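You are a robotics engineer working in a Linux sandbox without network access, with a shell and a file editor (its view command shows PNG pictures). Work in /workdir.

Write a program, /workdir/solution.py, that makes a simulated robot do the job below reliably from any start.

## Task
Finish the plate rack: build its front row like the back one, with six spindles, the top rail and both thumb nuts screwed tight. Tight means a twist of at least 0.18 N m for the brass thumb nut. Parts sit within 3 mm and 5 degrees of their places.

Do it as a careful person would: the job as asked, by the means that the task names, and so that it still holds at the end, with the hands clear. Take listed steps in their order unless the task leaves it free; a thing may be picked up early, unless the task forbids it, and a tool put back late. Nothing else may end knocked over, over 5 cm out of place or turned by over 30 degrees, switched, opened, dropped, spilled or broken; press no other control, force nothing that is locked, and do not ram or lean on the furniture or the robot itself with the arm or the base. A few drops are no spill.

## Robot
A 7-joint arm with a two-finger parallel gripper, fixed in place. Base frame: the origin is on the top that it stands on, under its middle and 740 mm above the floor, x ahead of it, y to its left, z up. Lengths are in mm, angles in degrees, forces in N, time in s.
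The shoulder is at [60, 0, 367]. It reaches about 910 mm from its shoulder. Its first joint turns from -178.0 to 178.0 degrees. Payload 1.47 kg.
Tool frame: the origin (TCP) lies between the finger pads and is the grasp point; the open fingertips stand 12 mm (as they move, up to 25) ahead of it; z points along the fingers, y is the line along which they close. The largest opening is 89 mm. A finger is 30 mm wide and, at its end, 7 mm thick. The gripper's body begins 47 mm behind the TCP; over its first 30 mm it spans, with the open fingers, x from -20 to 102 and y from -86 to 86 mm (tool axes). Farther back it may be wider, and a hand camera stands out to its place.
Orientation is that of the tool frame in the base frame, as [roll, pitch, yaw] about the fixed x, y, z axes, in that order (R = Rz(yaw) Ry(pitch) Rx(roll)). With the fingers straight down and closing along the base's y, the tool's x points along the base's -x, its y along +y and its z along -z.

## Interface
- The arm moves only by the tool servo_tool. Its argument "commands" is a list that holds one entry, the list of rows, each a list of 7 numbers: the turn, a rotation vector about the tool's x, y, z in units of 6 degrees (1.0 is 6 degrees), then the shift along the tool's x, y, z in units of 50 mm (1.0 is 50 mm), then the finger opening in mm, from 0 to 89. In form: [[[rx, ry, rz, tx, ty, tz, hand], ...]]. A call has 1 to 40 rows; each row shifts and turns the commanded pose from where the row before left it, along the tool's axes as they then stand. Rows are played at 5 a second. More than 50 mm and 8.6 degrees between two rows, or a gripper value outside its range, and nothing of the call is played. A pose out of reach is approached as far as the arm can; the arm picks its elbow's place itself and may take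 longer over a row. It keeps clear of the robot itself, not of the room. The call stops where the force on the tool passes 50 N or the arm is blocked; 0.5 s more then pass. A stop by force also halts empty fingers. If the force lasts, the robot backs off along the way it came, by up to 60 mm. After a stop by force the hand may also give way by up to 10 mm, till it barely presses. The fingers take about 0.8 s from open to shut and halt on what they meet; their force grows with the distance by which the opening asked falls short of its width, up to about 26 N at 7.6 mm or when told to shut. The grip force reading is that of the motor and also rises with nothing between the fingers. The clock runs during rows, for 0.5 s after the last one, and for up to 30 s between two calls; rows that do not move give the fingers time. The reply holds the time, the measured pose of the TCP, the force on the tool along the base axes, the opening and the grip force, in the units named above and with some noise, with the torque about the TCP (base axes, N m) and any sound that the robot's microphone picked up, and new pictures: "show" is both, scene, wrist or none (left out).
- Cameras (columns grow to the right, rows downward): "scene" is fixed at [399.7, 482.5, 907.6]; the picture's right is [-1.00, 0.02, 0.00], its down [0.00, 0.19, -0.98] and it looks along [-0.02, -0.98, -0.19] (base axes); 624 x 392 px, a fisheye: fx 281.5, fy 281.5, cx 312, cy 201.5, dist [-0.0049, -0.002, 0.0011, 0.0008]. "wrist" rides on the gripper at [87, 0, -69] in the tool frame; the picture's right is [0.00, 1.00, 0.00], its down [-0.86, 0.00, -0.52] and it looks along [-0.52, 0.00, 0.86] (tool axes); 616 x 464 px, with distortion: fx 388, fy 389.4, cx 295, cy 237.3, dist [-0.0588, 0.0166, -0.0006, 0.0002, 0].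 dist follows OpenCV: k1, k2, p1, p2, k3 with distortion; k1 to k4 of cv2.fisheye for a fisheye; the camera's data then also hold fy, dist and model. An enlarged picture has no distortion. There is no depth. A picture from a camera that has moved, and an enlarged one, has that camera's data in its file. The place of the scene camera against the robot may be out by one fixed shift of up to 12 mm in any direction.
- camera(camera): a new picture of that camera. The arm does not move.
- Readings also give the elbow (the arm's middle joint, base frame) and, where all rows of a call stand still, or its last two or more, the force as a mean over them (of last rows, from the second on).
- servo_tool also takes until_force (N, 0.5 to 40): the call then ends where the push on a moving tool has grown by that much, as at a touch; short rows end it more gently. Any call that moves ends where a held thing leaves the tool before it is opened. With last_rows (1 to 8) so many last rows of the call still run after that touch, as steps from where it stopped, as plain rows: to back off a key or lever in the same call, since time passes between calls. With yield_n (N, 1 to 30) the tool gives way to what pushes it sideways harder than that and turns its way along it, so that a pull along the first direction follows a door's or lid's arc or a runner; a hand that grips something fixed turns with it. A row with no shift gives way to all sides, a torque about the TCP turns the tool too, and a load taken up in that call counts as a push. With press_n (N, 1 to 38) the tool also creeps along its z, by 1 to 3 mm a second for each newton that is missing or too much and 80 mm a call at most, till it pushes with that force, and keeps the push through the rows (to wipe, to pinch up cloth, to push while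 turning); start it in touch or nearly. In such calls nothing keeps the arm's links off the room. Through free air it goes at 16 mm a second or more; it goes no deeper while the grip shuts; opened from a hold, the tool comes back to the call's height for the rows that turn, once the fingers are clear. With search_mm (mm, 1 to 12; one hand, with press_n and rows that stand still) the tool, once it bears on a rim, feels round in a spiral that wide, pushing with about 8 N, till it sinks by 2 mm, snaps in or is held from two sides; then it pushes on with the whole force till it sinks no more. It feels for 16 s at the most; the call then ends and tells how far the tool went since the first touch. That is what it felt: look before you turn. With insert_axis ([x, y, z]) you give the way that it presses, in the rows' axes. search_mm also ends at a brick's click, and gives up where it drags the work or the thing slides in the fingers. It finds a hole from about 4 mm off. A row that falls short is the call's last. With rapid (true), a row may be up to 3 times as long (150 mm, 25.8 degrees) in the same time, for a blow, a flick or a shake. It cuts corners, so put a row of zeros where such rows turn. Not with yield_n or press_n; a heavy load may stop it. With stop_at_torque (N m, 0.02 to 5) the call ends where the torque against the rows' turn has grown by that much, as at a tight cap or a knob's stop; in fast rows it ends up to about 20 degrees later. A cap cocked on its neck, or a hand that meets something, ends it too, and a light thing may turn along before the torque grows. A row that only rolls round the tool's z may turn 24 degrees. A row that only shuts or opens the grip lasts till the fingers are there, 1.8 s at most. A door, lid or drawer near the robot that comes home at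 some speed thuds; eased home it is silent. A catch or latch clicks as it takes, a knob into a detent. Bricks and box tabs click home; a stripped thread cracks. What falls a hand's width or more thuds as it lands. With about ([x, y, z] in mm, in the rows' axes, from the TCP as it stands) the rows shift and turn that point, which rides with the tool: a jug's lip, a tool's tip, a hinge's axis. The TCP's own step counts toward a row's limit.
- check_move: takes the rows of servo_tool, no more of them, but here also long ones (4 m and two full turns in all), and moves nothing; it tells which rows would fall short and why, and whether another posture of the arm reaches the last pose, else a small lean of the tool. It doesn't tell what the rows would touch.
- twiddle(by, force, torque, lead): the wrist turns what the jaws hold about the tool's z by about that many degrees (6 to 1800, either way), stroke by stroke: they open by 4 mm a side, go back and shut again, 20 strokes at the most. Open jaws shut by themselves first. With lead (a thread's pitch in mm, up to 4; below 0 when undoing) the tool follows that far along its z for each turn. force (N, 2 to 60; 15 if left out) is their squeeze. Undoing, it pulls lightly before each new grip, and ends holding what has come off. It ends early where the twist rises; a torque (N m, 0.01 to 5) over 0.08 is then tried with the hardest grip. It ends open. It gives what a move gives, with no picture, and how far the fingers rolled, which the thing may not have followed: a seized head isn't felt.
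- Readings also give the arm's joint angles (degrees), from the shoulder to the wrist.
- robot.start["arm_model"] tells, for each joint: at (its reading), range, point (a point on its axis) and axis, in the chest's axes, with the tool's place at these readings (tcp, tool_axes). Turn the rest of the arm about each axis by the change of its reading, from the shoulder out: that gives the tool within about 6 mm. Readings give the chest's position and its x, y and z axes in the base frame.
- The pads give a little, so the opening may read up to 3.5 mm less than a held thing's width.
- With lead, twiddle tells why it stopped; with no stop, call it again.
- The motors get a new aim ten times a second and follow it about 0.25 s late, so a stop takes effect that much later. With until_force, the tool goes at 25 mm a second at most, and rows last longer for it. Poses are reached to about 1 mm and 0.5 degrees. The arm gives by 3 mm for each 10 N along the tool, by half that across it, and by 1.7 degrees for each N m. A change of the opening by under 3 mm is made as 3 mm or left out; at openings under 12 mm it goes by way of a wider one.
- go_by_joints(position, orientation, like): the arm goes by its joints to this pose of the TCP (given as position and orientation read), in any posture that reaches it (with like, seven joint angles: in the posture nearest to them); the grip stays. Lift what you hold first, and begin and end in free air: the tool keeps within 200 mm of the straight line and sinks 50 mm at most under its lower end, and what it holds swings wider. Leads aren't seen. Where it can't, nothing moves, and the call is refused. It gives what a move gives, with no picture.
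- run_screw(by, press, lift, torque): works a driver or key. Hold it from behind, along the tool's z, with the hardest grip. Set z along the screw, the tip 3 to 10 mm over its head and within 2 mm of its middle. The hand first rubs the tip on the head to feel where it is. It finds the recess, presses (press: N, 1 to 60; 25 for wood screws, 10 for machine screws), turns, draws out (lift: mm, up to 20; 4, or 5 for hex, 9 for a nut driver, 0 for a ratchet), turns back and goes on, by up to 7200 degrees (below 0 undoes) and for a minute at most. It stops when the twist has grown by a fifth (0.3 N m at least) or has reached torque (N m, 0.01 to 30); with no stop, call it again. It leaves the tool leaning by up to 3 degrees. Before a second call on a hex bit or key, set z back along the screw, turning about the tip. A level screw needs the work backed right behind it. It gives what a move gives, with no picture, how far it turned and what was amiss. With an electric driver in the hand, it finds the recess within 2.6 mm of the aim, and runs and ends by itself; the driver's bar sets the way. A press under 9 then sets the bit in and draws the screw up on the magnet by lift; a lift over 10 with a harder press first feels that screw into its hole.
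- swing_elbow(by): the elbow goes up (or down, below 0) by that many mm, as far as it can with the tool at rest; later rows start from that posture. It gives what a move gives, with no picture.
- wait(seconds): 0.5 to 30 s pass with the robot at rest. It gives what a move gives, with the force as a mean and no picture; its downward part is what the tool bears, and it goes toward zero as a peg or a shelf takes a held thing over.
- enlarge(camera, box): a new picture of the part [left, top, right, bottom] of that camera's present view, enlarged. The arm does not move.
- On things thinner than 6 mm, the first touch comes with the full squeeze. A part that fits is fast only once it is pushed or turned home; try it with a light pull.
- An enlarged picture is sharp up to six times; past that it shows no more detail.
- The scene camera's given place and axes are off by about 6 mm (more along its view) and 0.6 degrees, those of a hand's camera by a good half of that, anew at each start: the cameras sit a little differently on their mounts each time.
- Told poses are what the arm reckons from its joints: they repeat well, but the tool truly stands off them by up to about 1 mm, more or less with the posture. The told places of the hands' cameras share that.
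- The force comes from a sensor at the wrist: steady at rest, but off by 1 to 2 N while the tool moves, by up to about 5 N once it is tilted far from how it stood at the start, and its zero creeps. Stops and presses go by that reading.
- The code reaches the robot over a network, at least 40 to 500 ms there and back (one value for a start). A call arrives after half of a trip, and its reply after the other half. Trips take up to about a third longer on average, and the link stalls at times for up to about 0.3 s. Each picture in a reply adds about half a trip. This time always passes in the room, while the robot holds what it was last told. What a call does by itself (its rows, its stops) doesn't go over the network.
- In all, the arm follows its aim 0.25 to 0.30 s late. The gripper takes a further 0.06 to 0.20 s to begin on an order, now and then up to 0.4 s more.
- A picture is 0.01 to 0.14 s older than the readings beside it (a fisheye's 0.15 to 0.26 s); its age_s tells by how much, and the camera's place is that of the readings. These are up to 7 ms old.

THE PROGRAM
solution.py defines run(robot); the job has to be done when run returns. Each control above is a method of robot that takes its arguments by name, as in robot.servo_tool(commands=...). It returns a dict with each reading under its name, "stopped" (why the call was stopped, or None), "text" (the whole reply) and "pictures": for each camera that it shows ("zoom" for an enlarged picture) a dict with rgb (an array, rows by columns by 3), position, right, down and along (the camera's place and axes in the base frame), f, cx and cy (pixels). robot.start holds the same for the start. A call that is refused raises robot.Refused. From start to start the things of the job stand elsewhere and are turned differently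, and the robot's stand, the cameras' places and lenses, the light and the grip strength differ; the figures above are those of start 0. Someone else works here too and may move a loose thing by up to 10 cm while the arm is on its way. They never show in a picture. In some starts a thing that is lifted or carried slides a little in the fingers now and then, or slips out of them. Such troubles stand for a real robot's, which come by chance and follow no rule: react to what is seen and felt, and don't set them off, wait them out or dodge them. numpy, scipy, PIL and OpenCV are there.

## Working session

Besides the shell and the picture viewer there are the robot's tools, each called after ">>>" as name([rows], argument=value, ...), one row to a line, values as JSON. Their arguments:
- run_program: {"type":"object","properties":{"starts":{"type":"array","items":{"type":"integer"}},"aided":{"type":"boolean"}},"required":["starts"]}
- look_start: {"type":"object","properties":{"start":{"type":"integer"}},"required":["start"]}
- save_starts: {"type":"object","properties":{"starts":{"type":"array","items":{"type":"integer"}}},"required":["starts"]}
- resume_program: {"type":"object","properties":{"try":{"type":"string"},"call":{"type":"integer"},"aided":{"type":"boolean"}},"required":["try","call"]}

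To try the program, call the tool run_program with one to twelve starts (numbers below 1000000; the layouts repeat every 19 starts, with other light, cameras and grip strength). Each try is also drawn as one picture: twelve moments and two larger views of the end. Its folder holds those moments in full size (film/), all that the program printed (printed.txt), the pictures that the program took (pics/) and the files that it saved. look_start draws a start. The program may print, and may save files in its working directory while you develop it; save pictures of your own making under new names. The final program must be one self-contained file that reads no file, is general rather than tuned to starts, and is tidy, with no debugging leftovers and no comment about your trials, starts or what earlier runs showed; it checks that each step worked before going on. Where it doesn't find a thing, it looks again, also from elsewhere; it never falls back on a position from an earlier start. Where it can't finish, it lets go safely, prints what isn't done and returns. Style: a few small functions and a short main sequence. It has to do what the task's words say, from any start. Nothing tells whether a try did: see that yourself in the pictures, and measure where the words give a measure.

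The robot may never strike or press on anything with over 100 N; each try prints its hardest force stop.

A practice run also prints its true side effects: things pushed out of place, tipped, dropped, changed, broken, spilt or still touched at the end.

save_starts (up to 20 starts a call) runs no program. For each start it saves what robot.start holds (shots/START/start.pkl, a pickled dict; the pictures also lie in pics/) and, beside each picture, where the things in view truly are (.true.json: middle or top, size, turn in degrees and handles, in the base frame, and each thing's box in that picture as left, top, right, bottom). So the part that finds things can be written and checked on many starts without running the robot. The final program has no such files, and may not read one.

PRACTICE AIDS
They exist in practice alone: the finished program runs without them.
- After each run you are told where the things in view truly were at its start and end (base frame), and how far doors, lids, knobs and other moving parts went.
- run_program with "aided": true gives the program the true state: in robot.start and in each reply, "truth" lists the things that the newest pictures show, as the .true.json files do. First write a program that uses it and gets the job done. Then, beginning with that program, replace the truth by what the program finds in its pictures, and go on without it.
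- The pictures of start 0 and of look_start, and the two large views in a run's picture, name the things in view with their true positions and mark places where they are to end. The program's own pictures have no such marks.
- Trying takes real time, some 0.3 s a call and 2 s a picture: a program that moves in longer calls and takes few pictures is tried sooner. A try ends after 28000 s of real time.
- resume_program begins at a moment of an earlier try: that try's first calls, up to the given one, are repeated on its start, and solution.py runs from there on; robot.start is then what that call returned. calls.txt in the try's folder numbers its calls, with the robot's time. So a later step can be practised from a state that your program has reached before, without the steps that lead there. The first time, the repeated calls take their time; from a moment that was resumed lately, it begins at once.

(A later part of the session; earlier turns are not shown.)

```bash
cd /workdir && cat src/a_head.py src/b_vision.py
```

```text
"""Finish the plate rack: six spindles, the top rail and two thumb nuts.

Everything is found with the hand camera. The rack's holes and dowel ends locate the rack and
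calibrate that camera. Each part is measured just before it is taken and again in the fingers
just before it is fitted. Poses are 4 x 4 matrices in the base frame; mm and degrees throughout.
"""
from itertools import combinations

import cv2
import numpy as np
from scipy import ndimage
from scipy.optimize import least_squares
from scipy.spatial import cKDTree
from scipy.spatial.transform import Rotation

# The kit. The rack's frame has x along the rows, y towards the finished row, z up from the mat.
ROW = np.arange(-105.0, 106.0, 42.0)
FRONT, BACK, POST = -60.0, 60.0, 147.0
BASE_TOP, HOLE_FLOOR, RAIL_TOP, STUD_TIP = 22.0, 4.0, 178.0, 191.0
HOLES = np.array([[x, FRONT, BASE_TOP - 0.5] for x in ROW])
DOWELS = np.array([[x, BACK, RAIL_TOP] for x in ROW])
SPINDLE_LENGTH, RAIL_HEIGHT, NUT_HEIGHT = 172.0, 18.0, 16.0
TABLE, HOLDER_TOP, RAIL_REST = -14.0, 24.0, 10.0
NUT_LEAD_IN, THREAD_PITCH, TIGHT_TORQUE = 7.0, 1.0, 0.27
CLEAR = 245.0  # height of the TCP at which the empty hand passes over the whole kit

# The robot.
SHOULDER = np.array([60.0, 0.0, 367.0])
UPPER_ARM, FOREARM, FOREARM_KINK, WRIST_OFFSET, HAND_LENGTH = 297.7, 351.2, 12.75, 76.0, 247.0
PLINTH = (0.0, 47.0, 0.0), (260.0, 315.0, 100.0)
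FINGERTIP = 25.2
CAMERA_TILT = 31.0
UP = np.array([0.0, 0.0, 1.0])


class Trouble(Exception):
    """A step did not work as it should."""


# ---------------------------------------------------------------- geometry

def pose(position=(0, 0, 0), turn=(0, 0, 0)):
    """A pose from a position and a rotation vector."""
    T = np.eye(4)
    T[:3, :3] = Rotation.from_rotvec(np.radians(turn)).as_matrix()
    T[:3, 3] = position
    return T


def upright(position, yaw):
    return pose(position, (0, 0, yaw))


def pointing_down(position, yaw, lean=0.0):
    """A tool pose with its x towards yaw and the fingers swung that way by lean."""
    return upright(position, yaw) @ pose(turn=(180, 0, 0)) @ pose(turn=(0, lean, 0))


def raised(T, height):
    return pose(UP * height) @ T


def backed(T, distance):
    return T @ pose((0, 0, -distance))


def inverse(T):
    return np.linalg.inv(T)


def apply(T, points):
    return np.asarray(points, float) @ T[:3, :3].T + T[:3, 3]


def turn_of(T):
    return np.degrees(Rotation.from_matrix(T[:3, :3]).as_rotvec())


def heading(vector):
    return np.degrees(np.arctan2(vector[..., 1], vector[..., 0]))


def bearing(point):
    return heading(point - SHOULDER)


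def radius(point):
    return np.hypot(*(point - SHOULDER)[:2])


def polar(distance, angle, z):
    return apply(upright((*SHOULDER[:2], z), angle), (distance, 0, 0))


def wrapped(angle):
    return (angle + 180) % 360 - 180


def unit(vector):
    return vector / np.maximum(np.linalg.norm(vector, axis=-1, keepdims=True), 1e-9)


def dot(a, b):
    return np.sum(a * b, -1, keepdims=True)


def angle_about(axis, a, b):
    return np.degrees(np.arctan2(dot(np.cross(a, b), axis), dot(a, b)))[..., 0]


def distance(a, b):
    return np.linalg.norm((a - b)[:3, 3])


def in_world(poses, points):
    """Points of a body at each of a stack of its poses."""
    return points @ np.swapaxes(poses[..., :3, :3], -1, -2) + poses[..., None, :3, 3]


# ---------------------------------------------------------------- pictures

class View:
    """A picture of the hand camera, with the camera's corrected pose."""

    def __init__(self, picture, told, correction, opening=np.inf):
        self.rgb = picture["rgb"].astype(np.float32)
        self.light = np.log(self.rgb @ np.float32([0.5, 0.4, 0.1]) + 12)
        self.tint = np.log(cv2.GaussianBlur(self.rgb, (0, 0), 0.7) + 12)
        self.focal = np.array([picture["f"], picture.get("fy", picture["f"])])
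        self.centre = np.array([picture["cx"], picture["cy"]])
        self.dist = np.array(picture.get("dist", np.zeros(5)), float)
        self.told, self.opening = told, opening
        self.pose = told @ correction

    @property
    def eye(self):
        return self.pose[:3, 3]

    def project(self, points):
        local = (np.asarray(points, float) - self.eye) @ self.pose[:3, :3]
        x, y = np.moveaxis(np.clip(local[..., :2] / np.maximum(local[..., 2:], 1e-3), -2, 2), -1, 0)
        k1, k2, p1, p2, k3 = self.dist
        r2 = x * x + y * y
        gain = 1 + r2 * (k1 + r2 * (k2 + r2 * k3))
        bent = np.stack([x * gain + 2 * p1 * x * y + p2 * (r2 + 2 * x * x),
                         y * gain + 2 * p2 * x * y + p1 * (r2 + 2 * y * y)], -1)
        return bent * self.focal + self.centre

    def rays(self, pixels):
        bent = (np.reshape(pixels, (-1, 1, 2)) - self.centre) / self.focal
        flat = cv2.undistortPoints(bent, np.eye(3), self.dist).reshape(-1, 2)
        return np.column_stack([flat, np.ones(len(flat))]) @ self.pose[:3, :3].T

    def at_height(self, pixels, z):
        rays = self.rays(pixels)
        return self.eye + rays * ((z - self.eye[2]) / np.minimum(rays[:, 2:], -0.01))

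    def scale(self, points):
        """Pixels for each mm at these points."""
        return self.focal[0] / np.maximum((points - self.eye) @ self.pose[:3, 2], 1.0)

    def contains(self, pixels):
        """Whether pixels lie in the picture and clear of the fingers."""
        x, y = np.moveaxis((pixels - self.centre) / self.focal, -1, 0)
        inside = np.all((pixels > 2) & (pixels < np.array(self.light.shape[::-1]) - 3), -1)
        beside = abs(x) - self.opening / 250
        return inside & ((y < 0.1) | (beside < 0) | (beside > 0.05 + 0.8 * y))

    def sample(self, layer, points):
        return read(layer, self.project(points))


def read(layer, pixels):
    """The values of an image at a two-dimensional array of pixels."""
    return cv2.remap(layer, pixels.astype(np.float32), None, cv2.INTER_LINEAR,
                     borderMode=cv2.BORDER_REPLICATE)


def grid(xs, ys, z=0.0):
    x, y = np.meshgrid(xs, ys)
    return np.stack([x, y, np.full(x.shape, float(z))], -1)


def peaks(score, spacing, floor):
    """The indices of the local maxima of an array, best first."""
    found = np.argwhere((score == ndimage.maximum_filter(score, spacing)) & (score > floor))
    return found[np.argsort(-score[tuple(found.T)])]


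def stand_out(layer, inside, around):
    """How much higher a layer is under one mask than under another, at each place."""
    return cv2.filter2D(layer, -1, np.float32(inside / inside.sum() - around / around.sum()))


# ---------------------------------------------------------------- round marks: holes and dowel ends

def blobs(view, sign):
    """Pixels and radii of the dark (sign -1) or light (sign 1) round spots in a picture."""
    sigmas = 2 * 1.3 ** np.arange(8)
    roundness = []
    for sigma in sigmas:
        smooth = cv2.GaussianBlur(-sign * view.light, (0, 0), sigma)
        xx, yy, xy = (cv2.Sobel(smooth, -1, *order) / 4 for order in ((2, 0), (0, 2), (1, 1)))
        roundness.append(sigma ** 2 * ((xx + yy) / 2 - np.hypot((xx - yy) / 2, xy)))
    found = peaks(np.array(roundness), (5, 7, 7), 0.05)[:120]
    return found[:, :0:-1].astype(float), 1.41 * sigmas[found[:, 0]]


def level_rows(view, pixels, radii):
    """The two ends of every level row of six spots that has the spindles' spacing and size."""
    rays = view.rays(pixels)
    drop = np.maximum(-rays[:, 2], 0.05)
    spots, sizes = rays[:, :2] / drop[:, None], radii / view.focal[0] / drop
    a, b = np.triu_indices(len(spots), 1)
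    depth = np.ptp(ROW) / np.maximum(np.linalg.norm(spots[a] - spots[b], axis=1), 1e-6)
    between = spots[a, None] + np.linspace(0.2, 0.8, 4)[:, None] * (spots[b] - spots[a])[:, None]
    misses = cKDTree(spots).query(between)[0] * depth[:, None]
    good = (((misses < 3).sum(1) >= 3) & (depth > 90) & (depth < 900)
            & (abs(sizes[a] * depth - 6.5) < 3.5) & (abs(sizes[b] * depth - 6.5) < 3.5))
    return [[view.eye + d * np.append(spots[k], -1) for k in (i, j)]
            for i, j, d in zip(a[good], b[good], depth[good])]


def spot_rack(view):
    """The likeliest pose of the rack in a picture, and how many of its twelve marks agree."""
    kinds = [(marks, *blobs(view, sign)) for marks, sign in ((HOLES, -1), (DOWELS, 1))]
    kinds = [kind for kind in kinds if len(kind[1]) >= 5]

    def agreement(rack):
        total = 0.0
        for marks, pixels, _ in kinds:
            marks = apply(rack, marks)
            misses = cKDTree(view.at_height(pixels, marks[0, 2])).query(marks)[0]
            total += np.maximum(0, 1 - (misses / 12) ** 2).sum()
        return total

    guesses = [upright((a + b) / 2, heading(b - a) + flip) @ pose(-marks.mean(0))
               for marks, pixels, radii in kinds
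               for a, b in level_rows(view, pixels, radii) for flip in (0, 180)]
    return max(((g, agreement(g)) for g in guesses), key=lambda g: g[1], default=(None, 0.0))


def find_disc(view, near, size, sign, reach):
    """The middle of a level dark or light disc of radius size within reach of a point, or None."""
    step = 0.5
    span = np.arange(-int((reach + 1.6 * size) / step), int((reach + 1.6 * size) / step) + 1) * step
    patch = grid(span, span)
    away = np.linalg.norm(patch, axis=-1)
    score = stand_out(sign * view.sample(view.light, near + patch), away < 0.9 * size,
                      (away > 1.1 * size) & (away < 1.45 * size))
    middle = near + patch.reshape(-1, 3)[np.argmax(np.where(away <= reach, score, -9))]
    spokes, radii = circle(1.0, count=40)[0], np.linspace(0.55, 1.45, 37) * size
    terms = np.column_stack([spokes[:, :2], np.ones(len(spokes))])
    for _ in range(2):
        profiles = sign * view.sample(view.light, middle + spokes[:, None] * radii[:, None])
        fall = -ndimage.gaussian_filter1d(profiles, 2, order=1, mode="nearest")
        steepest = np.maximum(fall - 0.6 * fall.max(1, keepdims=True), 1e-9)
        rim, weight = steepest @ radii / steepest.sum(1), np.ones(len(spokes))
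        for _ in range(5):
            dx, dy, found_size = np.linalg.lstsq(terms * weight[:, None], rim * weight, rcond=None)[0]
            error = rim - terms @ (dx, dy, found_size)
            weight = 1 / np.hypot(1, error / 0.25)
        middle = middle + (dx, dy, 0)
    clear = (abs(error) < 0.7) & (profiles[:, :8].mean(1) - profiles[:, -8:].mean(1) > 0.2)
    whole = view.contains(view.project(middle + size * spokes)).all()
    return middle if whole and clear.mean() > 0.8 and abs(found_size / size - 1) < 0.2 else None


def sighting(view, rack):
    """A view, the rack's marks that it shows near their places, and their pixels."""
    pairs = [(mark, find_disc(view, apply(rack, mark), size, sign, 8))
             for marks, size, sign in ((HOLES, 6.0, -1), (DOWELS, 5.4, 1)) for mark in marks]
    pairs = np.reshape([pair for pair in pairs if pair[1] is not None], (-1, 2, 3))
    return view, pairs[:, 0], view.project(pairs[:, 1])


def calibrate(sightings, correction, rack, freedom):
    """The camera's correction and the rack's pose that fit the sightings best, and the misfit.

    freedom is how far the camera and the rack's height may be off."""
    def unpack(x):
        return correction @ pose(x[:3], x[3:6]), rack @ upright((*x[7:9], x[6]), x[9])

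    def misfit(x):
        correction, placed = unpack(x)
        errors = [x[:7] * (1, 1, 1, 1, 1, 1, 0.1) / freedom]
        for view, marks, pixels in sightings:
            view.pose = view.told @ correction
            points = apply(placed, marks)
            errors.append(((view.project(points) - pixels) / view.scale(points)[:, None]).ravel())
        return np.concatenate(errors)

    best = least_squares(misfit, np.zeros(10), loss="soft_l1", f_scale=0.3)
    return *unpack(best.x), np.median(abs(best.fun[7:]))


# ---------------------------------------------------------------- outlines of the parts
# An outline is a pair of arrays in the part's frame: points, and the directions along it there.

def circle(size, centre=(0, 0, 0), count=24, towards=0.0, arc=360.0):
    angles = np.radians(towards + arc * ((np.arange(count) + 0.5) / count - 0.5))
    spokes = np.column_stack([np.cos(angles), np.sin(angles), np.zeros(count)])
    return centre + size * spokes, np.cross(UP, spokes)


def line(start, end, count):
    return np.linspace(start, end, count), np.tile(unit(np.subtract(end, start, dtype=float)), (count, 1))


def joined(*outlines):
    return tuple(np.concatenate(arrays) for arrays in zip(*outlines))


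def rectangle(length, width, z, counts):
    corners = np.array([(x * length / 2, y * width / 2, z) for x, y in ((-1, -1), (1, -1), (1, 1), (-1, 1))])
    return joined(*(line(a + 2 * unit(b - a), b - 2 * unit(b - a), count)
                    for a, b, count in zip(corners, np.roll(corners, -1, 0), 2 * counts)))


def flanks(eye, size, low, high, count):
    """The two edges of an upright cylinder as they are seen from eye."""
    side = size * unit(np.cross(UP, eye))
    return joined(*(line(s * side + UP * low, s * side + UP * high, count) for s in (-1, 1)))


def across(view, poses, outline):
    """The pixels of an outline at each of the poses, and steps of one mm across it there."""
    points = in_world(poses, outline[0])
    pixels = view.project(points)
    tangent = unit(view.project(in_world(poses, outline[0] + 0.1 * outline[1])) - pixels)
    return pixels, tangent[..., ::-1] * (1, -1) * view.scale(points)[..., None]


def edge_support(view, poses, outline, width):
    """For each pose, from 0 to 1: how clearly the picture has edges along the outline, within width."""
    smooth, support = cv2.GaussianBlur(view.tint, (0, 0), 0.7), []
    for batch in np.array_split(poses, len(poses) // 4000 + 1):
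        pixels, steps = across(view, batch, outline)
        over, along = (np.linalg.norm(read(smooth, pixels + step) - read(smooth, pixels - step), axis=-1)
                       for step in (width * steps, width * steps[..., ::-1] * (1, -1)))
        support.append(np.mean(np.maximum(over - along, 0) / (over + 0.08) * view.contains(pixels), -1))
    return np.concatenate(support)


def nearest_edges(view, T, outline, reach):
    """For each point of an outline: the pixel of the clearest edge nearby, the way across, a weight."""
    (pixels,), (steps,) = across(view, T[None], outline)
    offsets = np.linspace(-1.5 * reach, 1.5 * reach, 61)
    profiles = read(view.rgb, pixels[:, None] + steps[:, None] * offsets[:, None])
    blur = max(2.0, 0.6 / (view.scale(apply(T, outline[0].mean(0))) * (offsets[1] - offsets[0])))
    slope = np.linalg.norm(ndimage.gaussian_filter1d(profiles, blur, 1, order=1, mode="nearest"), axis=-1)
    best = np.argmax(slope * np.exp(-0.5 * (offsets / reach) ** 2), 1)[:, None]
    height = np.take_along_axis(slope, best, 1)
    crest = np.maximum(slope - 0.7 * height, 1e-9) * (abs(np.arange(61) - best) <= 2 * blur)
    contrast = 2.5 * blur * height[:, 0] / (2 * profiles.mean((1, 2)) + 40)
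    weight = contrast ** 2 / (contrast ** 2 + 0.06 ** 2) * view.contains(pixels)
    found = pixels + steps * (crest @ offsets / crest.sum(1))[:, None]
    return found, steps / (np.sum(steps ** 2, 1, keepdims=True) + 1e-9), weight


def fit_outline(views, shape, guess, freedom, reach=1.5):
    """The pose near guess at which shape(eye) lies on the pictures' edges, and the share that does.

    freedom tells how far the part may be off along and about each of its own axes."""
    outlines = [shape(apply(inverse(guess), view.eye)) for view in views]
    x = np.zeros(6)

    def placed(x):
        return guess @ pose(*(x * freedom).reshape(2, 3))

    def gaps(x, edges):
        return np.concatenate([np.sum((view.project(apply(placed(x), outline[0])) - found) * way, 1)
                               for view, outline, (found, way, _) in zip(views, outlines, edges)])

    for within in (reach, 0.6 * reach, 0.4 * reach):
        edges = [nearest_edges(view, placed(x), outline, within) for view, outline in zip(views, outlines)]
        weight = np.concatenate([edge[2] for edge in edges])
        for _ in range(4):
            gap = gaps(x, edges)
            slopes = np.column_stack([(gaps(x + d, edges) - gap) / 0.01 for d in 0.01 * np.eye(6)])
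            trust = weight / (1 + (gap / (0.3 * within)) ** 2) / 0.4 ** 2
            x = x - np.linalg.solve(slopes.T * trust @ slopes + np.eye(6), slopes.T * trust @ gap + x)
    seen = sum(view.contains(view.project(apply(placed(x), o[0]))).sum() for view, o in zip(views, outlines))
    return placed(x), np.sum(weight * (abs(gaps(x, edges)) < 0.3 * reach)) / max(seen, 20)


def refit(views, shape, guess, others, freedom, reach=2.0):
    """As fit_outline, but where that fits poorly it also tries the likeliest of some other poses."""
    best, share = fit_outline(views, shape, guess, freedom, reach)
    if share > 0.75:
        return best, share
    support = sum(edge_support(view, others, shape(apply(inverse(guess), view.eye)), 1.0) for view in views)
    ends, fits = in_world(others, shape(UP)[0][::10]), [(best, share, 0.12)]
    for _ in range(6):
        k = np.argmax(support)
        fits.append((*fit_outline(views, shape, others[k], freedom, reach), 0.0))
        support[abs(ends - ends[k]).max((1, 2)) < 5] = 0
    return max(fits, key=lambda fit: fit[1] + fit[2])[:2]
```

```bash
cd /workdir && cat src/c_parts.py src/d_arm.py
```

```text
# ---------------------------------------------------------------- the kinds of part
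# Each has its frame in the middle of its underside. masks(|x|, |y|) are the part and its
# surroundings seen from above, hue is what sets it off, grips are poses of the tool on it,
# and sink is how far it goes down into its place.

IN_HAND = (1.5, 1, 1.5, 0.4, 1, 0.2)


def slides(xs, zs, turns):
    """The ways in which a part may have moved between the pads, in the tool's frame."""
    return np.reshape(np.array([pose((x, 0, z)) for x in xs for z in zs])[:, None]
                      @ [pose(turn=(0, turn, 0)) for turn in turns], (-1, 4, 4))


def pinch(x, low, lean, roll=0):
    """A tool pose on a part, with the lowest corner of the fingertips at the height low."""
    corner = 15 * abs(np.sin(np.radians(lean))) + 26 * abs(np.sin(np.radians(roll)))
    return (pose((x, 0, 9), (roll, 0, 0)) @ pointing_down(UP * (low + corner - 9), 0, lean)
            @ pose((0, 0, -FINGERTIP)))


class Holder:
    size, hue, contrast, turns = (36.3, 36.3, HOLDER_TOP), (0.5, 0, 0.5), 0.4, (0,)

    @staticmethod
    def masks(x, y):
        return (np.maximum(x, y) < 15) & (np.hypot(x, y) > 9), abs(np.maximum(x, y) - 24) < 4

    @staticmethod
    def outline(eye):
        return rectangle(*Holder.size, [7, 7])


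class Spindle:
    name, size, opening, hover, sink = "spindle", (12.0, 12.0, SPINDLE_LENGTH), 30.0, 66.0, BASE_TOP - HOLE_FLOOR
    grips = [pointing_down((-3, 0, SPINDLE_LENGTH - 19 + max(lean, 0) / 4), 0, lean) for lean in (0, 12, -12, 24, -24)]
    symmetry, stand_off = range(0, 360, 15), (0, 14, 32)
    put_turns = [side + turn for side in (-90, 90) for turn in (-30, 30, -45, 45)]

    @staticmethod
    def socket(eye):
        return circle(6.2, UP * (Spindle.sink - 0.5), 32)

    @staticmethod
    def end(eye, z=SPINDLE_LENGTH):
        """The edges of a chamfered end that can be seen from eye."""
        outward = 1 if z else -1
        facing = (eye[2] - z) * outward / (np.hypot(*eye[:2]) + 1)
        arc = 2 * np.degrees(np.arccos(np.clip(-0.64 * facing, -1, 1)))
        face = circle(4.4, (0, 0, z), 20, heading(eye), 360 if facing > 0.15 else arc)
        shoulder = circle(6.0, (0, 0, z - 2.5 * outward), 16, heading(eye), max(arc, 160))
        return joined(face, shoulder) if arc > 60 else shoulder

    @staticmethod
    def outline(eye):
        return joined(flanks(eye, 6.0, 4, SPINDLE_LENGTH - 4, 20), Spindle.end(eye), Spindle.end(eye, 0))


class Rail:
    name, size, opening, hover, sink = "top rail", (330.0, 28.0, RAIL_HEIGHT), 38.0, 80.0, STUD_TIP - RAIL_TOP + RAIL_HEIGHT
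    hue, contrast, turns = (1, -2, 1), 0.08, range(-90, 90, 3)
    grips = [pinch(x, -7, lean, roll) for x in (0, -42, 42) for lean in (0, 12, -12, 24, -24, 36)
             for roll in (0, 5, -5, 10, -10)]
    symmetry = put_turns = (0, 180)
    stand_off = (0, 0, 53)
    slides = slides(range(-20, 21, 2), range(-2, 21, 2), range(-20, 21, 1))

    @staticmethod
    def masks(x, y):
        return (x < 163) & (y < 12), (x < 180) & (y < 25) & ((x > 167) | (y > 17))

    @staticmethod
    def outline(eye):
        holes = [circle(size, (x, 0, RAIL_HEIGHT - depth), 12) for x in ROW for size, depth in ((6.4, 2), (8.4, 0))]
        return joined(rectangle(*Rail.size, [34, 6]), *holes)


class Nut:
    name, size, opening, hover, sink = "thumb nut", (25.0, 25.0, NUT_HEIGHT), 42.0, 60.0, NUT_LEAD_IN
    hue, contrast, turns = (0, 1, -1), 0.33, (0,)
    grips = [pinch(0, 2, lean) for lean in (0, 12, -12, 24, -24, 33)]
    symmetry = put_turns = range(0, 360, 15)
    stand_off = (0, 0, 29)
    slides = slides(np.arange(-12, 13, 1.5), np.arange(-3, 14, 1.5), range(-30, 31, 6))

    @staticmethod
    def masks(x, y):
        return abs(np.hypot(x, y) - 8) < 4, abs(np.hypot(x, y) - 18) < 4

    @staticmethod
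    def socket(eye):
        return joined(circle(2.1, UP * NUT_LEAD_IN, 16), flanks(eye, 2.9, -4, NUT_LEAD_IN - 1.5, 8))

    @staticmethod
    def outline(eye):
        near = 5.2 if np.hypot(*eye[:2]) > 12 else 15.2
        return joined(circle(3.3, (0, 0, NUT_HEIGHT), 16), circle(12.4, (0, 0, near), 10, heading(eye), 120),
                      circle(12.5, (0, 0, 15.2), 16, heading(-eye), 180))


# ---------------------------------------------------------------- finding parts that lie level

MAP = grid(*[np.arange(-270, 271, 1.5)] * 2)


def top_view(views, frame, hue):
    """A map of a hue on a level plane; the median of the views hides what stands higher."""
    pixels = [view.project(apply(frame, MAP)) for view in views]
    maps = np.ma.array([read(view.tint @ np.float32(hue), p) for view, p in zip(views, pixels)],
                       mask=[~view.contains(p) for view, p in zip(views, pixels)])
    merged = np.ma.median(maps, 0)
    return np.float32(merged.filled(np.ma.median(merged)))


def find_level(views, frame, kind):
    """The poses of the things of a kind that stand on the plane of a frame, clearest first."""
    layer, scores = top_view(views, raised(frame, kind.size[2]), kind.hue), []
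    for turn in kind.turns:
        inside, around = kind.masks(*np.moveaxis(abs(apply(upright((0, 0, 0), -turn), MAP)), -1, 0)[:2])
        window = ndimage.find_objects(np.uint8(around))[0]
        scores.append(stand_out(layer, inside[window], around[window]))
    fits = [(*fit_outline(views, kind.outline, frame @ upright(MAP[i, j], kind.turns[k]), (3, 3, 0.2, 0.1, 0.1, 3), 3),
             scores[k][i, j]) for k, i, j in peaks(np.array(scores), (99, 15, 15), kind.contrast)[:12]]
    log('level', kind.__name__, [(round(float(s), 2), round(float(c), 2)) for _, s, c in fits[:5]])
    return [T for T, support, contrast in sorted(fits, key=lambda fit: -fit[1] * fit[2]) if support > 0.5]


# ---------------------------------------------------------------- finding a spindle in the fingers

def swung(spindle, angles):
    """Poses of a spindle that has swung about its top."""
    top = pose(UP * SPINDLE_LENGTH)
    return spindle @ top @ [pose(turn=(0, angle, 0)) for angle in angles] @ inverse(top)


def end_support(view, poses, z):
    """For each pose: how well it shows a spindle's end at z, with plain maple leading up to it."""
    eye = apply(inverse(poses[len(poses) // 2]), view.eye)
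    side = 6 * unit(eye * (1, 1, 0)) + UP * abs(z - np.arange(4.0, 20))[:, None]
    colours = view.sample(view.tint, in_world(poses, side))
    warmth = np.clip(np.min(colours[..., 0] - colours[..., 2], 1) / 0.3, 0, 1)
    plain = 1 / (1 + (np.max(abs(np.diff(colours[..., 0])), 1) / 0.25) ** 2)
    return edge_support(view, poses, Spindle.end(eye, z), 0.45) * warmth * plain


def follow_top(view, spindle):
    """The spindle, slid along itself to where the picture shows its top."""
    moves = slides(range(-6, 7, 2), -np.arange(-4, 46, 0.4), [0])
    support = np.max([end_support(view, spindle @ moves @ inverse(spindle) @ T, SPINDLE_LENGTH)
                      for T in swung(spindle, (0, -10, 10, -20, 20))], 0)
    rows = view.project(in_world(spindle @ moves, UP[None] * SPINDLE_LENGTH))[:, 0, 1]
    top, aside = apply(spindle, UP * SPINDLE_LENGTH), abs(moves[:, 0, 3])
    unmoved = abs(rows - view.project(top)[1]) < 1.5 * view.scale(top)
    best = np.argmax(support * (1 - aside / 30) * np.where(unmoved, 1.3, 1))
    return spindle if unmoved[best] else spindle @ moves[np.argmin(abs(rows - rows[best]) + 99 * aside)]


def follow_tip(views, spindle):
    """The spindle, swung to where the last picture shows its tip, and how well that fits."""
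    poses, view = swung(spindle, np.arange(-35, 35, 0.15)), views[-1]
    eye = apply(inverse(spindle), view.eye)
    before, beyond = (edge_support(view, poses, flanks(eye, 6, *span, 6), 0.8) for span in ((3, 30), (-30, -6)))
    support = end_support(view, poses, 0) * (before - beyond / 2)
    fits = [(*fit_outline(views, Spindle.outline, poses[k], IN_HAND, 1.2), support[k])
            for k, in peaks(support, 15, 0)[:4]]
    return max(fits, key=lambda fit: fit[1] + fit[2], default=(spindle, 0.0))[:2]


# ---------------------------------------------------------------- the arm

def yaw_of(tool):
    return heading(tool[:3, 1]) + 90


def twist_of(tool, near=0.0):
    """Roughly the angle of the arm's last joint at a pose."""
    return near + wrapped(bearing(tool[:3, 3]) - yaw_of(tool) - near)


def route(a, b, step, twist=0.0):
    """Poses from a to b that swing round the robot and keep its last joint within range."""
    start, end = (np.array([radius(T[:3, 3]), bearing(T[:3, 3]), T[2, 3], 0.0]) for T in (a, b))
    end[3] = end[1] - start[1] - twist_of(b) + twist_of(a, twist)
    tilt = turn_of(inverse(upright((0, 0, 0), end[3]) @ a) @ b)
    length = np.linalg.norm((end - start) * (1, np.radians(max(start[0], end[0])), 1, 0))
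    count = int(max(length / step, (abs(end[3]) + np.linalg.norm(tilt)) / 8)) + 1
    level = pose(-a[:3, 3]) @ a
    return [upright(polar(*place[:3]), place[3]) @ level @ pose(turn=tilt * share)
            for share in np.arange(1, count + 1) / count for place in [start + share * (end - start)]]


def camera_pose(picture):
    T = pose(picture["position"])
    T[:3, :3] = Rotation.from_matrix(np.column_stack([picture[k] for k in ("right", "down", "along")])).as_matrix()
    return T


class Arm:
    """The robot's controls in terms of poses; aim is the pose that its motors are told to hold."""

    def __init__(self, robot):
        self.robot, self.reading = robot, robot.start
        self.aim, self.opening = self.tool, 89.0
        self.mount = inverse(self.tool) @ camera_pose(robot.start["pictures"]["wrist"])
        self.correction = np.eye(4)

    @property
    def tool(self):
        T = pose(self.reading["position"])
        T[:3, :3] = Rotation.from_euler("xyz", self.reading["orientation"], degrees=True).as_matrix()
        return T

    def rows(self, poses):
        steps = [inverse(a) @ b for a, b in zip([self.aim, *poses], poses)]
        return [[float(x) for x in (*turn_of(s) / 6, *s[:3, 3] / 50, self.opening)] for s in steps]

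    def path(self, goals, step):
        poses = route(self.aim, goals[0], step, self.reading["joint angles"][6])
        return poses + [T for a, b in zip(goals, goals[1:]) for T in route(a, b, step)]

    def can_reach(self, goals):
        poses = self.path(goals, 45)
        sparse = poses[::-(len(poses) // 40 + 1)][::-1]
        return "would fall short" not in self.robot.check_move(commands=[self.rows(sparse)])

    def play(self, poses, **options):
        """Runs through the poses; returns why the robot stopped early, or None."""
        for first in range(0, len(poses), 40):
            batch = poses[first:first + 40]
            self.reading = self.robot.servo_tool(commands=[self.rows(batch)], **options)
            stopped = self.reading["stopped"] or next((k for k in self.reading if "out of reach" in k), None)
            self.aim = self.tool if stopped else batch[-1]
            if "left the tool" in (stopped or "") or (self.opening == 0 and self.reading["opening"] < 5):
                raise Trouble("the fingers are empty")
            if stopped:
                return stopped
        return None

    def move(self, *goals, step=40):
        """A move through free air, which ends at rest."""
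        stopped = self.play(self.path(goals, step) + [goals[-1]] * 2)
        if stopped:
            raise Trouble(f"the arm was stopped: {stopped}")
        error = inverse(self.aim) @ self.tool
        if np.linalg.norm(error[:3, 3]) > 1.8 or np.linalg.norm(turn_of(error)) > 0.8:
            self.aim = self.tool

    def place(self, goal, point=(0, 0, 0)):
        """A short move that is corrected until a point of the tool stands right over its goal."""
        self.move(goal, step=15)
        for _ in range(4):
            error = apply(goal, point) - apply(self.tool, point)
            if np.hypot(*error[:2]) < 0.4:
                break
            self.move(pose(error) @ self.aim)

    def feel_down(self, depth, force, step):
        """Goes straight down until it meets something; tells whether it did."""
        return bool(self.play(self.path([raised(self.aim, -depth)], step), until_force=force))

    def grip(self, opening):
        self.opening = opening
        self.play([self.aim] * 2)

    def level_elbow(self):
        if abs(self.reading["joint angles"][2]) > 20:
            self.reading = self.robot.swing_elbow(by=300)

    def view(self, picture, opening=np.inf):
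        told = camera_pose(picture)
        told[:3, 3] = (self.tool @ self.mount)[:3, 3]
        return View(picture, told, self.correction, opening)

    def look(self):
        return self.view(self.robot.camera(camera="wrist")["pictures"]["wrist"], self.reading["opening"])

    def zoom(self, point, size):
        """An enlarged picture, size mm wide, of a point that is in view."""
        lens = View(self.robot.start["pictures"]["wrist"], self.tool @ self.mount, self.correction)
        half = np.array([0.5, 0.375]) * np.clip(size * lens.scale(point), 104, 500)
        middle = np.clip(lens.project(point), half, lens.light.shape[::-1] - half)
        box = [int(x) for x in (*middle - half, *middle + half)]
        return self.view(self.robot.enlarge(camera="wrist", box=box)["pictures"]["zoom"])
```

```bash
cd /workdir && cat src/e_plan.py src/f_steps.py
```

```text
# ---------------------------------------------------------------- what is in the way

def box(frame, size):
    """The middle and the half size of a box that stands on a frame."""
    return frame @ pose(UP * size[2] / 2), np.array(size) / 2


class Kit:
    """What is known of the kit. Fitted parts are in the rack's frame, all else in the base frame."""

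    def __init__(self, rack):
        self.rack, self.board, self.holders, self.loose = rack, rack, [], []
        self.fitted = [(Spindle, pose((x, BACK, HOLE_FLOOR))) for x in ROW]
        self.fitted += [(Rail, pose((0, BACK, RAIL_TOP - RAIL_HEIGHT)))]
        self.fitted += [(Nut, pose((x, BACK, RAIL_TOP))) for x in (-POST, POST)]

    def parts(self, kind):
        return [T for k, T in self.loose if k is kind]

    def forget(self, part):
        self.loose = [(kind, T) for kind, T in self.loose if T is not part]

    def boxes(self):
        rack = [((0, 0, 0), (340, 170, BASE_TOP))]
        rack += [((x, y, 0), size) for x in (-POST, POST) for y in (FRONT, BACK)
                 for size in ((22, 22, RAIL_TOP - RAIL_HEIGHT), (6, 6, STUD_TIP))]
        board = [((0, 0, TABLE - 99), (3000, 3000, 99)), ((0, -35, TABLE), (600, 320, -TABLE))]
        board += [((x, -35, 0), (8, 320, 12)) for x in (-297, 297)]
        board += [((x, -155, 0), (10, 48, RAIL_REST)) for x in (-84, 84)]
        return ([box(self.rack @ pose(place), size) for place, size in rack]
                + [box(self.board @ pose(place), size) for place, size in board]
                + [box(self.rack @ T, kind.size) for kind, T in self.fitted]
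                + [box(T, kind.size) for kind, T in self.loose + [(Holder, T) for T in self.holders]])


def hand_balls(opening):
    """The hand as balls: x, y, z, radius, and the room that each should have."""
    fingers = [(x * (16 - r), side * (opening / 2 + r), z, r, 3) for side in (-1, 1) for x in (-1, -0.3, 0.3, 1)
               for z, r in ((21.7, 3.5), (14, 3.5), (2, 6.5), (-10, 6.5), (-22, 6.5))]
    body = ([(0, side * (opening / 2 + y), z, 14) for side in (-1, 1) for y in (12, 37) for z in (-50, -68, -85)]
            + [(0, y, z, 32) for y in (-22, 22) for z in (-77, -100, -130)]
            + [(x, 0, z, 21) for x in (50, 87) for z in (-78, -92)]
            + [(-42, 0, z, 18) for z in (-95, -120)] + [(0, 0, z, 48) for z in (-170, -210, -247)])
    return np.array(fingers + [(*ball, 20) for ball in body])


def crowding(centres, radii, room, boxes):
    """A cost for each set of balls: 0 with room to spare, 10 where one touches a box."""
    worst = 0.0
    for middle, half in boxes:
        outside = np.maximum(abs((centres - middle[:3, 3]) @ middle[:3, :3]) - half, 0)
        gaps = np.sqrt(dot(outside, outside))[..., 0] - radii
        worst = np.maximum(worst, np.max(1 - gaps / room, -1))
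    return 10 * worst ** 4


# ---------------------------------------------------------------- choosing poses

def posture(tools):
    """The wrist, the elbow and the last three joint angles at tool poses, with the elbow up."""
    fingers = tools[..., :3, 2]
    hub = tools[..., :3, 3] - HAND_LENGTH * fingers
    forearm = ahead = unit((tools[..., :3, 3] - SHOULDER) * (1, 1, 0))
    for _ in range(4):
        wrist = hub - WRIST_OFFSET * unit(forearm - fingers * dot(forearm, fingers))
        reach = wrist - SHOULDER
        out, span = unit(reach * (1, 1, 0)) * np.sign(dot(reach, ahead)), np.sqrt(dot(reach, reach))
        corner = np.arccos(np.clip((FOREARM ** 2 + span ** 2 - UPPER_ARM ** 2) / (2 * FOREARM * span), -1, 1))
        slope = np.arctan2(reach[..., 2:], dot(reach, out)) - corner
        direct, forearm = (out * np.cos(a) + UP * np.sin(a) for a in (slope, slope - np.radians(FOREARM_KINK)))
    hinge = unit(np.cross(forearm, fingers))
    angles = (angle_about(forearm, np.cross(UP, out), hinge), angle_about(hinge, forearm, fingers),
              angle_about(fingers, hinge, -tools[..., :3, 1]))
    return wrist, wrist - FOREARM * direct, angles


def stretch(tools):
    """The wrist's distance from the shoulder, and how much of that is towards the TCP."""
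    reach = posture(tools)[0] - SHOULDER
    return np.linalg.norm(reach, axis=-1), dot(reach, unit((tools[..., :3, 3] - SHOULDER) * (1, 1, 0)))[..., 0]


def within_reach(tool):
    """The pose, shifted towards the robot or away from it as far as the arm's reach asks."""
    for _ in range(5):
        span, ahead = stretch(tool)
        shift = max(np.clip(span, 200, 630) - span, 40 - ahead)
        tool = pose(shift * unit((tool[:3, 3] - SHOULDER) * (1, 1, 0))) @ tool
    return tool


def strain(tools):
    """A cost that grows near the limits of the arm."""
    (span, ahead), (roll, bend, twist) = stretch(tools), posture(tools)[2]
    limits = [(span - 605) / 25, (230 - span) / 45, (50 - ahead) / 25, (35 - bend) / 18, (bend - 145) / 18,
              (abs(roll) - 110) / 30, (abs(twist) - 110) / 30]
    return np.sum(np.maximum(limits, 0) ** 4, 0) + 0.2 * (twist / 100) ** 2


def awkwardness(tools, kit, opening):
    """The strain, and a cost for an arm that comes near the kit or low down beside the board."""
    wrist, elbow, _ = posture(tools)
    balls = np.vstack([hand_balls(opening), [(0, 0, 0, 50, 20)] * 8])
    centres = in_world(tools, balls[:, :3])
    centres[..., -8:, :] = np.linspace(wrist, elbow, 8, axis=-2)
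    local = apply(inverse(kit.board), centres)
    beyond = np.linalg.norm(np.maximum(abs(local[..., :2] - (0, -35)) - (300, 160), 0), axis=-1) + balls[:, 3] / 2
    exposed = np.max(np.minimum(beyond, 200 - local[..., 2] + balls[:, 3]), -1)
    plinth = crowding(centres, balls[:, 3], 20, [box(pose(PLINTH[0]), PLINTH[1])]) / 5
    return strain(tools) + crowding(centres, *balls[:, 3:].T, kit.boxes()) + plinth + (np.maximum(exposed, 0) / 90) ** 4


def viewpoint(arm, target, away, twist=0.0, slant=0.0):
    """An easy tool pose from which the camera looks down at a point, about slant off the vertical."""
    options = []
    for extra in range(-32, 33, 8):
        tool = pointing_down((0, 0, 0), bearing(target) - twist, CAMERA_TILT + slant + extra)
        camera = tool @ arm.mount
        wanted = pose(target - away * camera[:3, 2] - camera[:3, 3]) @ tool
        tool = within_reach(wanted)
        options.append((strain(tool) + (extra / 24) ** 2 + (distance(tool, wanted) / 60) ** 2, tool))
    return min(options, key=lambda option: option[0])[1]


def turned(T, turns):
    return np.array([T @ upright((0, 0, 0), turn) for turn in turns])


def overhead(kit, tool):
    """A pose behind the tool, high enough to pass over the kit."""
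    return within_reach(backed(tool, min(tool[2, 3] - kit.rack[2, 3] - CLEAR, 0) / tool[2, 2]))


def choose_grasp(arm, kit, kind, part, goal):
    """The reachable grasp with the most room and a clear sight of the part, that also suits its goal."""
    grips = np.array(kind.grips)
    grasps = turned(part, kind.symmetry)[:, None] @ grips
    hovers = raised(grasps, kind.hover)
    later = awkwardness(raised(turned(goal, kind.put_turns)[:, None] @ grips, 20), kit, kind.opening).min(0)
    sight = np.linspace((hovers @ arm.mount)[..., :3, 3], apply(part, (0, 0, kind.size[2])), 16, axis=-2)
    cost = (awkwardness(grasps, kit, kind.opening) + awkwardness(hovers, kit, kind.opening) + later
            + crowding(sight[..., :-2, :], 0, 10, kit.boxes()) / 3 + 3 * (1 + grips[:, 2, 2]) + (grips[:, 0, 3] / 40) ** 2
            + 8 * abs(grips[:, 2, 1]))
    for k in np.argsort(cost.ravel())[:30]:
        grasp, hover = grasps.reshape(-1, 4, 4)[k], hovers.reshape(-1, 4, 4)[k]
        log('option', kind.name, round(cost.ravel()[k], 2), 'r', radius(grasp[:3, 3]).round(), 'lean', np.degrees(np.arcsin(grasp[2, 0])).round(), 'roll', np.degrees(np.arcsin(grasp[2, 1])).round(), 'x', apply(inverse(part), grasp[:3, 3])[0].round(), 'span', stretch(grasp)[0].round(), np.round(posture(grasp)[2]))
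        if cost.ravel()[k] < 25 and arm.can_reach([overhead(kit, hover), hover, grasp]):
            return grasp
    raise Trouble(f"the {kind.name} is out of reach")


def stand_off(kit, kind, goal):
    """Where a held part waits while it is measured: above its goal, or aside towards the rack's middle."""
    return goal @ pose(np.multiply(kind.stand_off, (1, np.sign(goal[:3, 1] @ kit.rack[:3, 1]), 1)))


def choose_put(arm, kit, kind, held, goal):
    """The goal, turned so that the hand has the most room there."""
    goals = turned(goal, kind.put_turns)
    tools = np.array([[T, stand_off(kit, kind, T)] for T in goals]) @ inverse(held)
    swing = abs(posture(tools[:, 0])[2][2] - arm.reading["joint angles"][6])
    return goals[np.argmin(awkwardness(tools, kit, kind.size[1]).sum(1) + swing / 500)]


def spindle_route(arm, kit, held, end):
    """Tool poses that carry an upright spindle to a pose: round the posts if the way is free, else over them."""
    start = arm.aim
    (x0, y0, _), (x1, y1, _) = (apply(inverse(kit.rack), (T @ held)[:3, 3]) for T in (start, end))
    balls = np.array([(*apply(held, UP * z), 6, 8) for z in np.linspace(6, SPINDLE_LENGTH - 6, 14)])

    def passing(x, y):
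        return pose((apply(kit.rack, (x, y, 0)) - (end @ held)[:3, 3]) * (1, 1, 0)) @ end

    for lane in (0, FRONT - 48):
        goals = [passing(np.clip(x0, -195, 195), lane), passing(x1, lane), end]
        tools = np.array(arm.path(goals, 8))
        if max(crowding(in_world(tools, balls[:, :3]), 6, 8, kit.boxes()) + awkwardness(tools, kit, 12)) < 6:
            return goals
    rise = [kit.rack[2, 3] + RAIL_TOP + NUT_HEIGHT + 14 - (T @ held)[2, 3] for T in (start, end)]
    log('HIGH ROUTE')
    return [raised(start, rise[0]), within_reach(raised(end, rise[1])), raised(end, rise[1] / 2), end]


# ---------------------------------------------------------------- looking round

def look_from(arm, tool):
    arm.move(tool)
    arm.level_elbow()
    return arm.look()


def survey(arm, centre, away=380):
    """Three views of the surroundings of a point."""
    around = upright(centre, bearing(centre))
    return [look_from(arm, viewpoint(arm, apply(around, (x, y, 0)), away)) for x, y in ((-70, 0), (40, -85), (40, 85))]


def scan_for_rack(arm):
    arm.move(within_reach(raised(arm.aim, max(0, 500 - arm.aim[2, 3]))))
    start = np.clip(bearing(arm.aim[:3, 3]), -40, 40)
    for angle in start + np.array([0, -45, 45, -90, 90, 120, -120, 20, -20]):
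        target = polar(480, angle, 60)
        for _ in range(3):
            rack, score = spot_rack(look_from(arm, viewpoint(arm, target, 560)))
            if score >= 10:
                return rack
            if score < 5 or not 200 < radius(rack[:3, 3]) < 800:
                break
            target = np.append(rack[:2, 3], 60)
    raise Trouble("the rack was not found")


def locate_rack(arm):
    """Finds the rack, and calibrates the camera on it from five sides."""
    rack, sightings = scan_for_rack(arm), []
    for twist, slant in ((-100, 0), (-90, -20), (0, 0), (90, -20), (100, 0)):
        view = look_from(arm, viewpoint(arm, apply(rack, (0, -15, 100)), 340, twist, slant))
        seen, score = spot_rack(view)
        sightings += [sighting(view, seen)] if score >= 5 else []
    if sum(len(marks) >= 6 for _, marks, _ in sightings) < 3:
        raise Trouble("the rack was not seen clearly")
    correction, rack, misfit = calibrate(sightings, arm.correction, rack, 30)
    log('calib', [len(s[1]) for s in sightings], round(misfit, 2), correction[:3, 3], turn_of(correction))
    if misfit > 0.6:
        raise Trouble("the views of the rack disagree")
    arm.correction = correction
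    return Kit(rack)


def recheck_rack(arm, kit):
    """Measures the rack's place again, in case it has been shifted."""
    arm.opening = 89
    for twist in (0, -60, 60):
        view = look_from(arm, viewpoint(arm, apply(kit.rack, (0, 20, RAIL_TOP)), 300, twist))
        seen, score = spot_rack(view)
        for rack in [kit.rack] + ([seen] if score >= 5 else []):
            if rack[:3, 0] @ kit.rack[:3, 0] < 0:
                rack = rack @ upright((0, 2 * BACK, 0), 180)
            marks = sighting(view, raised(rack, kit.rack[2, 3] - rack[2, 3]))
            log('recheck marks', len(marks[1]))
            if len(marks[1]) >= 5:
                _, rack, misfit = calibrate([marks], arm.correction, kit.rack, 0.001)
                log('recheck', len(marks[1]), round(misfit, 2), (inverse(kit.rack) @ rack)[:3, 3], turn_of(inverse(kit.rack) @ rack))
                if misfit < 0.8:
                    kit.rack = rack
                    return view
    raise Trouble("the rack was not found again")


def is_empty(views, holder):
    return any(find_disc(view, apply(holder, UP * HOLDER_TOP), 7.0, -1, 3) is not None for view in views)


def take_stock(arm, kit):
    """Finds the holders, the spindles in them, the rail and the nuts."""
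    holders, loose, all_views = [], [], []
    for side in (-1, 1):
        middle = kit.rack @ pose((side * 220, -40, 0))
        views = survey(arm, apply(middle, UP * 60))
        found = [T for T in find_level(views, middle, Holder) if np.all(abs(apply(inverse(middle), T[:3, 3])[:2]) < (65, 150))]
        holders += found[:3]
        loose += [(Spindle, T.copy()) for T in found[:3] if not is_empty(views, T)]
        loose += [(Nut, T) for T in find_level(views, middle, Nut)[:1]]
        all_views += views
    loose += [(Rail, T) for T in find_level(all_views, kit.rack @ pose((0, -100, RAIL_REST)), Rail)[:1]]
    log('stock', len(holders), [(k.name[:3], *apply(inverse(kit.rack), T[:3, 3]).round().tolist()) for k, T in loose])
    if len(holders) < 6:
        raise Trouble("the spindles' holders were not found")
    left, right = np.reshape([T[:3, 3] for T in holders], (2, 3, 3)).mean(1)
    kit.board = upright((*(left + right)[:2] / 2, kit.rack[2, 3]), heading(right - left)) @ pose((0, 5, 0))
    kit.holders, kit.loose = holders, loose


# ---------------------------------------------------------------- taking and placing

SHIFTS = [pose(p) for p in grid(*[np.arange(-9, 10, 1.5)] * 2).reshape(-1, 3)]
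PROBES = [(0, 0), (0, 0), (1.2, 0), (-1.2, 0), (0, 0), (0, 1), (0, -1), (2.4, 0), (-2.4, 0), (0, 0), (4, 0), (-4, 0)]


def rise(arm, kit):
    arm.move(raised(arm.aim, max(0, kit.rack[2, 3] + CLEAR - arm.aim[2, 3])))


def between_pads(held, kind):
    """The pose that a part takes as the pads centre it and square it up."""
    pinched = np.array([0, 0, kind.size[2] - 9])
    squared = pose(apply(held, pinched) * (1, 0, 1), np.degrees(np.cross(held[:3, 1], (0, np.sign(held[1, 1]), 0))))
    return squared @ pose(-held[:3, 3]) @ held @ pose(-pinched)


def take(arm, kit, kind, part, goal):
    """Measures a loose part from close by and grips it; returns its pose in the tool's frame."""
    kit.forget(part)
    grasp = choose_grasp(arm, kit, kind, part, goal)
    part = part @ upright((0, 0, 0), yaw_of(grasp) - heading(part[:3, 0]))
    hover = raised(grasp, kind.hover)
    arm.opening = kind.opening
    arm.move(overhead(kit, hover))
    arm.level_elbow()
    arm.move(hover)
    seen, support = refit([arm.look()], kind.outline, part, part @ SHIFTS, (2, 2, 0.3, 0.2, 0.2, 1))
    log('hover', kind.name, round(support, 2), (inverse(part) @ seen)[:3, 3])
    if support < 0.45:
        raise Trouble(f"the {kind.name} is not where it was")
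    grasp = seen @ inverse(part) @ grasp
    arm.place(raised(grasp, kind.hover - 15))
    if arm.feel_down(arm.tool[2, 3] - grasp[2, 3], 8, 5):
        raise Trouble(f"the fingers met something on their way to the {kind.name}")
    arm.grip(0)
    if abs(arm.reading["opening"] - kind.size[1]) > 3.5:
        raise Trouble(f"the fingers missed the {kind.name}")
    return between_pads(inverse(arm.tool) @ seen, kind)


def watch_spindle(arm, held, doubtful=False):
    """A view of the finger gap, and the held spindle's pose, measured anew if it has slid."""
    gap, before = arm.zoom(apply(arm.tool, (3, 0, 0)), 75), arm.tool @ held
    spindle = follow_top(gap, before)
    if spindle is before and not doubtful:
        return gap, held
    seen, share = follow_tip([gap, arm.zoom(apply(arm.tool, UP * 115), 180)], spindle)
    log('SLID', (inverse(before) @ spindle)[:3, 3], round(share, 2), (inverse(before) @ seen)[:3, 3], truth_off(Spindle, seen))
    return gap, inverse(arm.tool) @ (seen if share > 0.6 else spindle)


def measure_spindle(arm, held):
    for doubtful in (False, True):
        gap, held = watch_spindle(arm, held, doubtful)
        views = [gap, arm.zoom((arm.tool @ held)[:3, 3], 70)]
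        seen, share = fit_outline(views, Spindle.outline, arm.tool @ held, IN_HAND, 2.0)
        log('tip', end_support(views[1], seen[None], 0))
        if share > 0.6 and end_support(views[1], seen[None], 0) > 0.12:
            break
    return seen, share


def measure_held(arm, kind, held):
    """The pose in the tool's frame that the pictures show of the part in the fingers."""
    guess = arm.tool @ held
    if kind is Spindle:
        seen, share = measure_spindle(arm, held)
    else:
        view = arm.zoom(apply(guess, UP * 10), 75) if kind is Nut else arm.look()
        seen, share = refit([view], kind.outline, guess, arm.tool @ kind.slides @ held, IN_HAND)
    log('held', kind.name, round(share, 2), (inverse(guess) @ seen)[:3, 3], turn_of(inverse(guess) @ seen), truth_off(kind, seen))
    return inverse(arm.tool) @ seen if share > 0.45 else held


def measure_socket(arm, kind, goal):
    """The goal, moved to where the camera shows its hole or stud."""
    if kind is Rail:
        return goal
    view = arm.zoom(apply(goal, UP * kind.sink), 50)
    seen, share = refit([view], kind.socket, goal, goal @ SHIFTS, (3, 3, 0.01, 0.01, 0.01, 0.01))
    log('socket', round(share, 2), (inverse(goal) @ seen)[:3, 3])
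    return seen if share > 0.6 else goal


def lower_into(arm, kind, held, goal):
    """Lowers the held part straight onto its goal; tells whether it went all the way."""
    arm.place(raised(goal, kind.sink + 4) @ inverse(held), held[:3, 3])
    short = kind.sink + 4
    for force in (5, 12):
        met = arm.feel_down(short + 6, force, 1.3)
        short = (arm.tool @ held)[2, 3] - goal[2, 3]
        log('lowered', kind.name, met, round(short, 1), arm.reading['ft_force'])
        if not 3 < short < kind.sink - 1:
            break
    return met and abs(short) < 3.5


def seat(arm, kit, kind, held, goal):
    """Brings a held part into its place from a pose nearby, trying round it if it meets a rim."""
    for probe in PROBES:
        before, held = held, measure_held(arm, kind, held)
        if distance(before, held) < 5:
            goal = measure_socket(arm, kind, goal)
            if lower_into(arm, kind, held, goal @ pose((*probe, 0))):
                return held
        waiting = stand_off(kit, kind, goal)
        arm.move(raised(arm.aim, waiting[2, 3] - (arm.aim @ held)[2, 3]), waiting @ inverse(held), step=12)
    raise Trouble(f"the {kind.name} does not go into its place")


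def carry_spindle(arm, kit, held, place):
    """Carries a spindle to its hole, watching it on the way; returns its pose in the fingers and its goal."""
    for _ in range(8):
        goal = choose_put(arm, kit, Spindle, held, place)
        waiting = stand_off(kit, Spindle, goal)
        arm.move(raised(arm.aim, waiting[2, 3] - (arm.aim @ held)[2, 3]), step=10)
        way = arm.path(spindle_route(arm, kit, held, waiting @ inverse(held)), 12)
        while way:
            before, (_, held) = held, watch_spindle(arm, held)
            if distance(before, held) > 5:
                break
            count = 1 + sum(distance(T @ held, arm.aim @ held) < 35 for T in way[:12])
            arm.move(*way[:count], step=15)
            way = way[count:]
        else:
            return held, goal
    raise Trouble("the spindle keeps sliding")


def nearest_loose(kit, kind, goal):
    if not kit.parts(kind):
        raise Trouble(f"no loose {kind.name} is known")
    return min(kit.parts(kind), key=lambda T: distance(T, goal))


def fit_spindle(arm, kit, x):
    place = pose((x, FRONT, HOLE_FLOOR))
    held = take(arm, kit, Spindle, nearest_loose(kit, Spindle, kit.rack @ pose((np.sign(x) * 500, -10, 0))), kit.rack @ place)
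    seat(arm, kit, Spindle, *carry_spindle(arm, kit, held, kit.rack @ place))
    arm.grip(26)
    kit.fitted.append((Spindle, place))
    rise(arm, kit)


def put_on_top(arm, kit, kind, goal):
    """Takes the rail or a nut up and over the rack and seats it; returns its pose."""
    held = take(arm, kit, kind, nearest_loose(kit, kind, goal), goal)
    goal = choose_put(arm, kit, kind, held, goal)
    arm.move(raised(arm.aim, kind.hover), step=12)
    arm.move(overhead(kit, arm.aim), stand_off(kit, kind, goal) @ inverse(held), step=25)
    held = seat(arm, kit, kind, held, goal)
    arm.grip(kind.opening)
    return arm.tool @ held


def fit_rail(arm, kit):
    recheck_rack(arm, kit)
    place = pose((0, FRONT, RAIL_TOP - RAIL_HEIGHT))
    put_on_top(arm, kit, Rail, kit.rack @ place)
    kit.fitted.append((Rail, place))
    rise(arm, kit)


def screw_down(arm, kit, x):
    tools = turned(pointing_down(apply(kit.rack, (x, FRONT, STUD_TIP - NUT_LEAD_IN + 4 + FINGERTIP + 4)), 0), Nut.symmetry)
    tool = tools[np.argmin(awkwardness(tools, kit, Nut.opening) + (posture(tools)[2][2] / 60) ** 2)]
    arm.move(raised(arm.aim, 30), raised(tool, 26))
    arm.place(raised(tool, -4))
    for _ in range(8):
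        arm.reading = arm.robot.twiddle(by=1800, lead=THREAD_PITCH, torque=TIGHT_TORQUE)
        arm.aim = arm.tool
        if arm.reading["stopped"]:
            break
    rise(arm, kit)


def fit_nut(arm, kit, x):
    recheck_rack(arm, kit)
    put_on_top(arm, kit, Nut, kit.rack @ pose((x, FRONT, STUD_TIP - NUT_LEAD_IN)))
    screw_down(arm, kit, x)
    place = pose((x, FRONT, RAIL_TOP))
    view = look_from(arm, viewpoint(arm, apply(kit.rack @ place, UP * 8), 190, 0, 30))
    seen, support = fit_outline([arm.zoom(apply(kit.rack @ place, UP * 10), 70)], Nut.outline, kit.rack @ place, (0.3, 0.3, 4, 0.1, 0.1, 0.1), 3)
    log('nut check', round(support, 2), (inverse(kit.rack @ place) @ seen)[:3, 3])
    kit.fitted.append((Nut, place))


def run(robot):
    arm = Arm(robot)
    kit = locate_rack(arm)
    take_stock(arm, kit)
    for x in ROW[[2, 1, 0, 3, 4, 5]]:
        fit_spindle(arm, kit, x)
    fit_rail(arm, kit)
    for x in (-POST, POST):
        fit_nut(arm, kit, x)
    recheck_rack(arm, kit)
```

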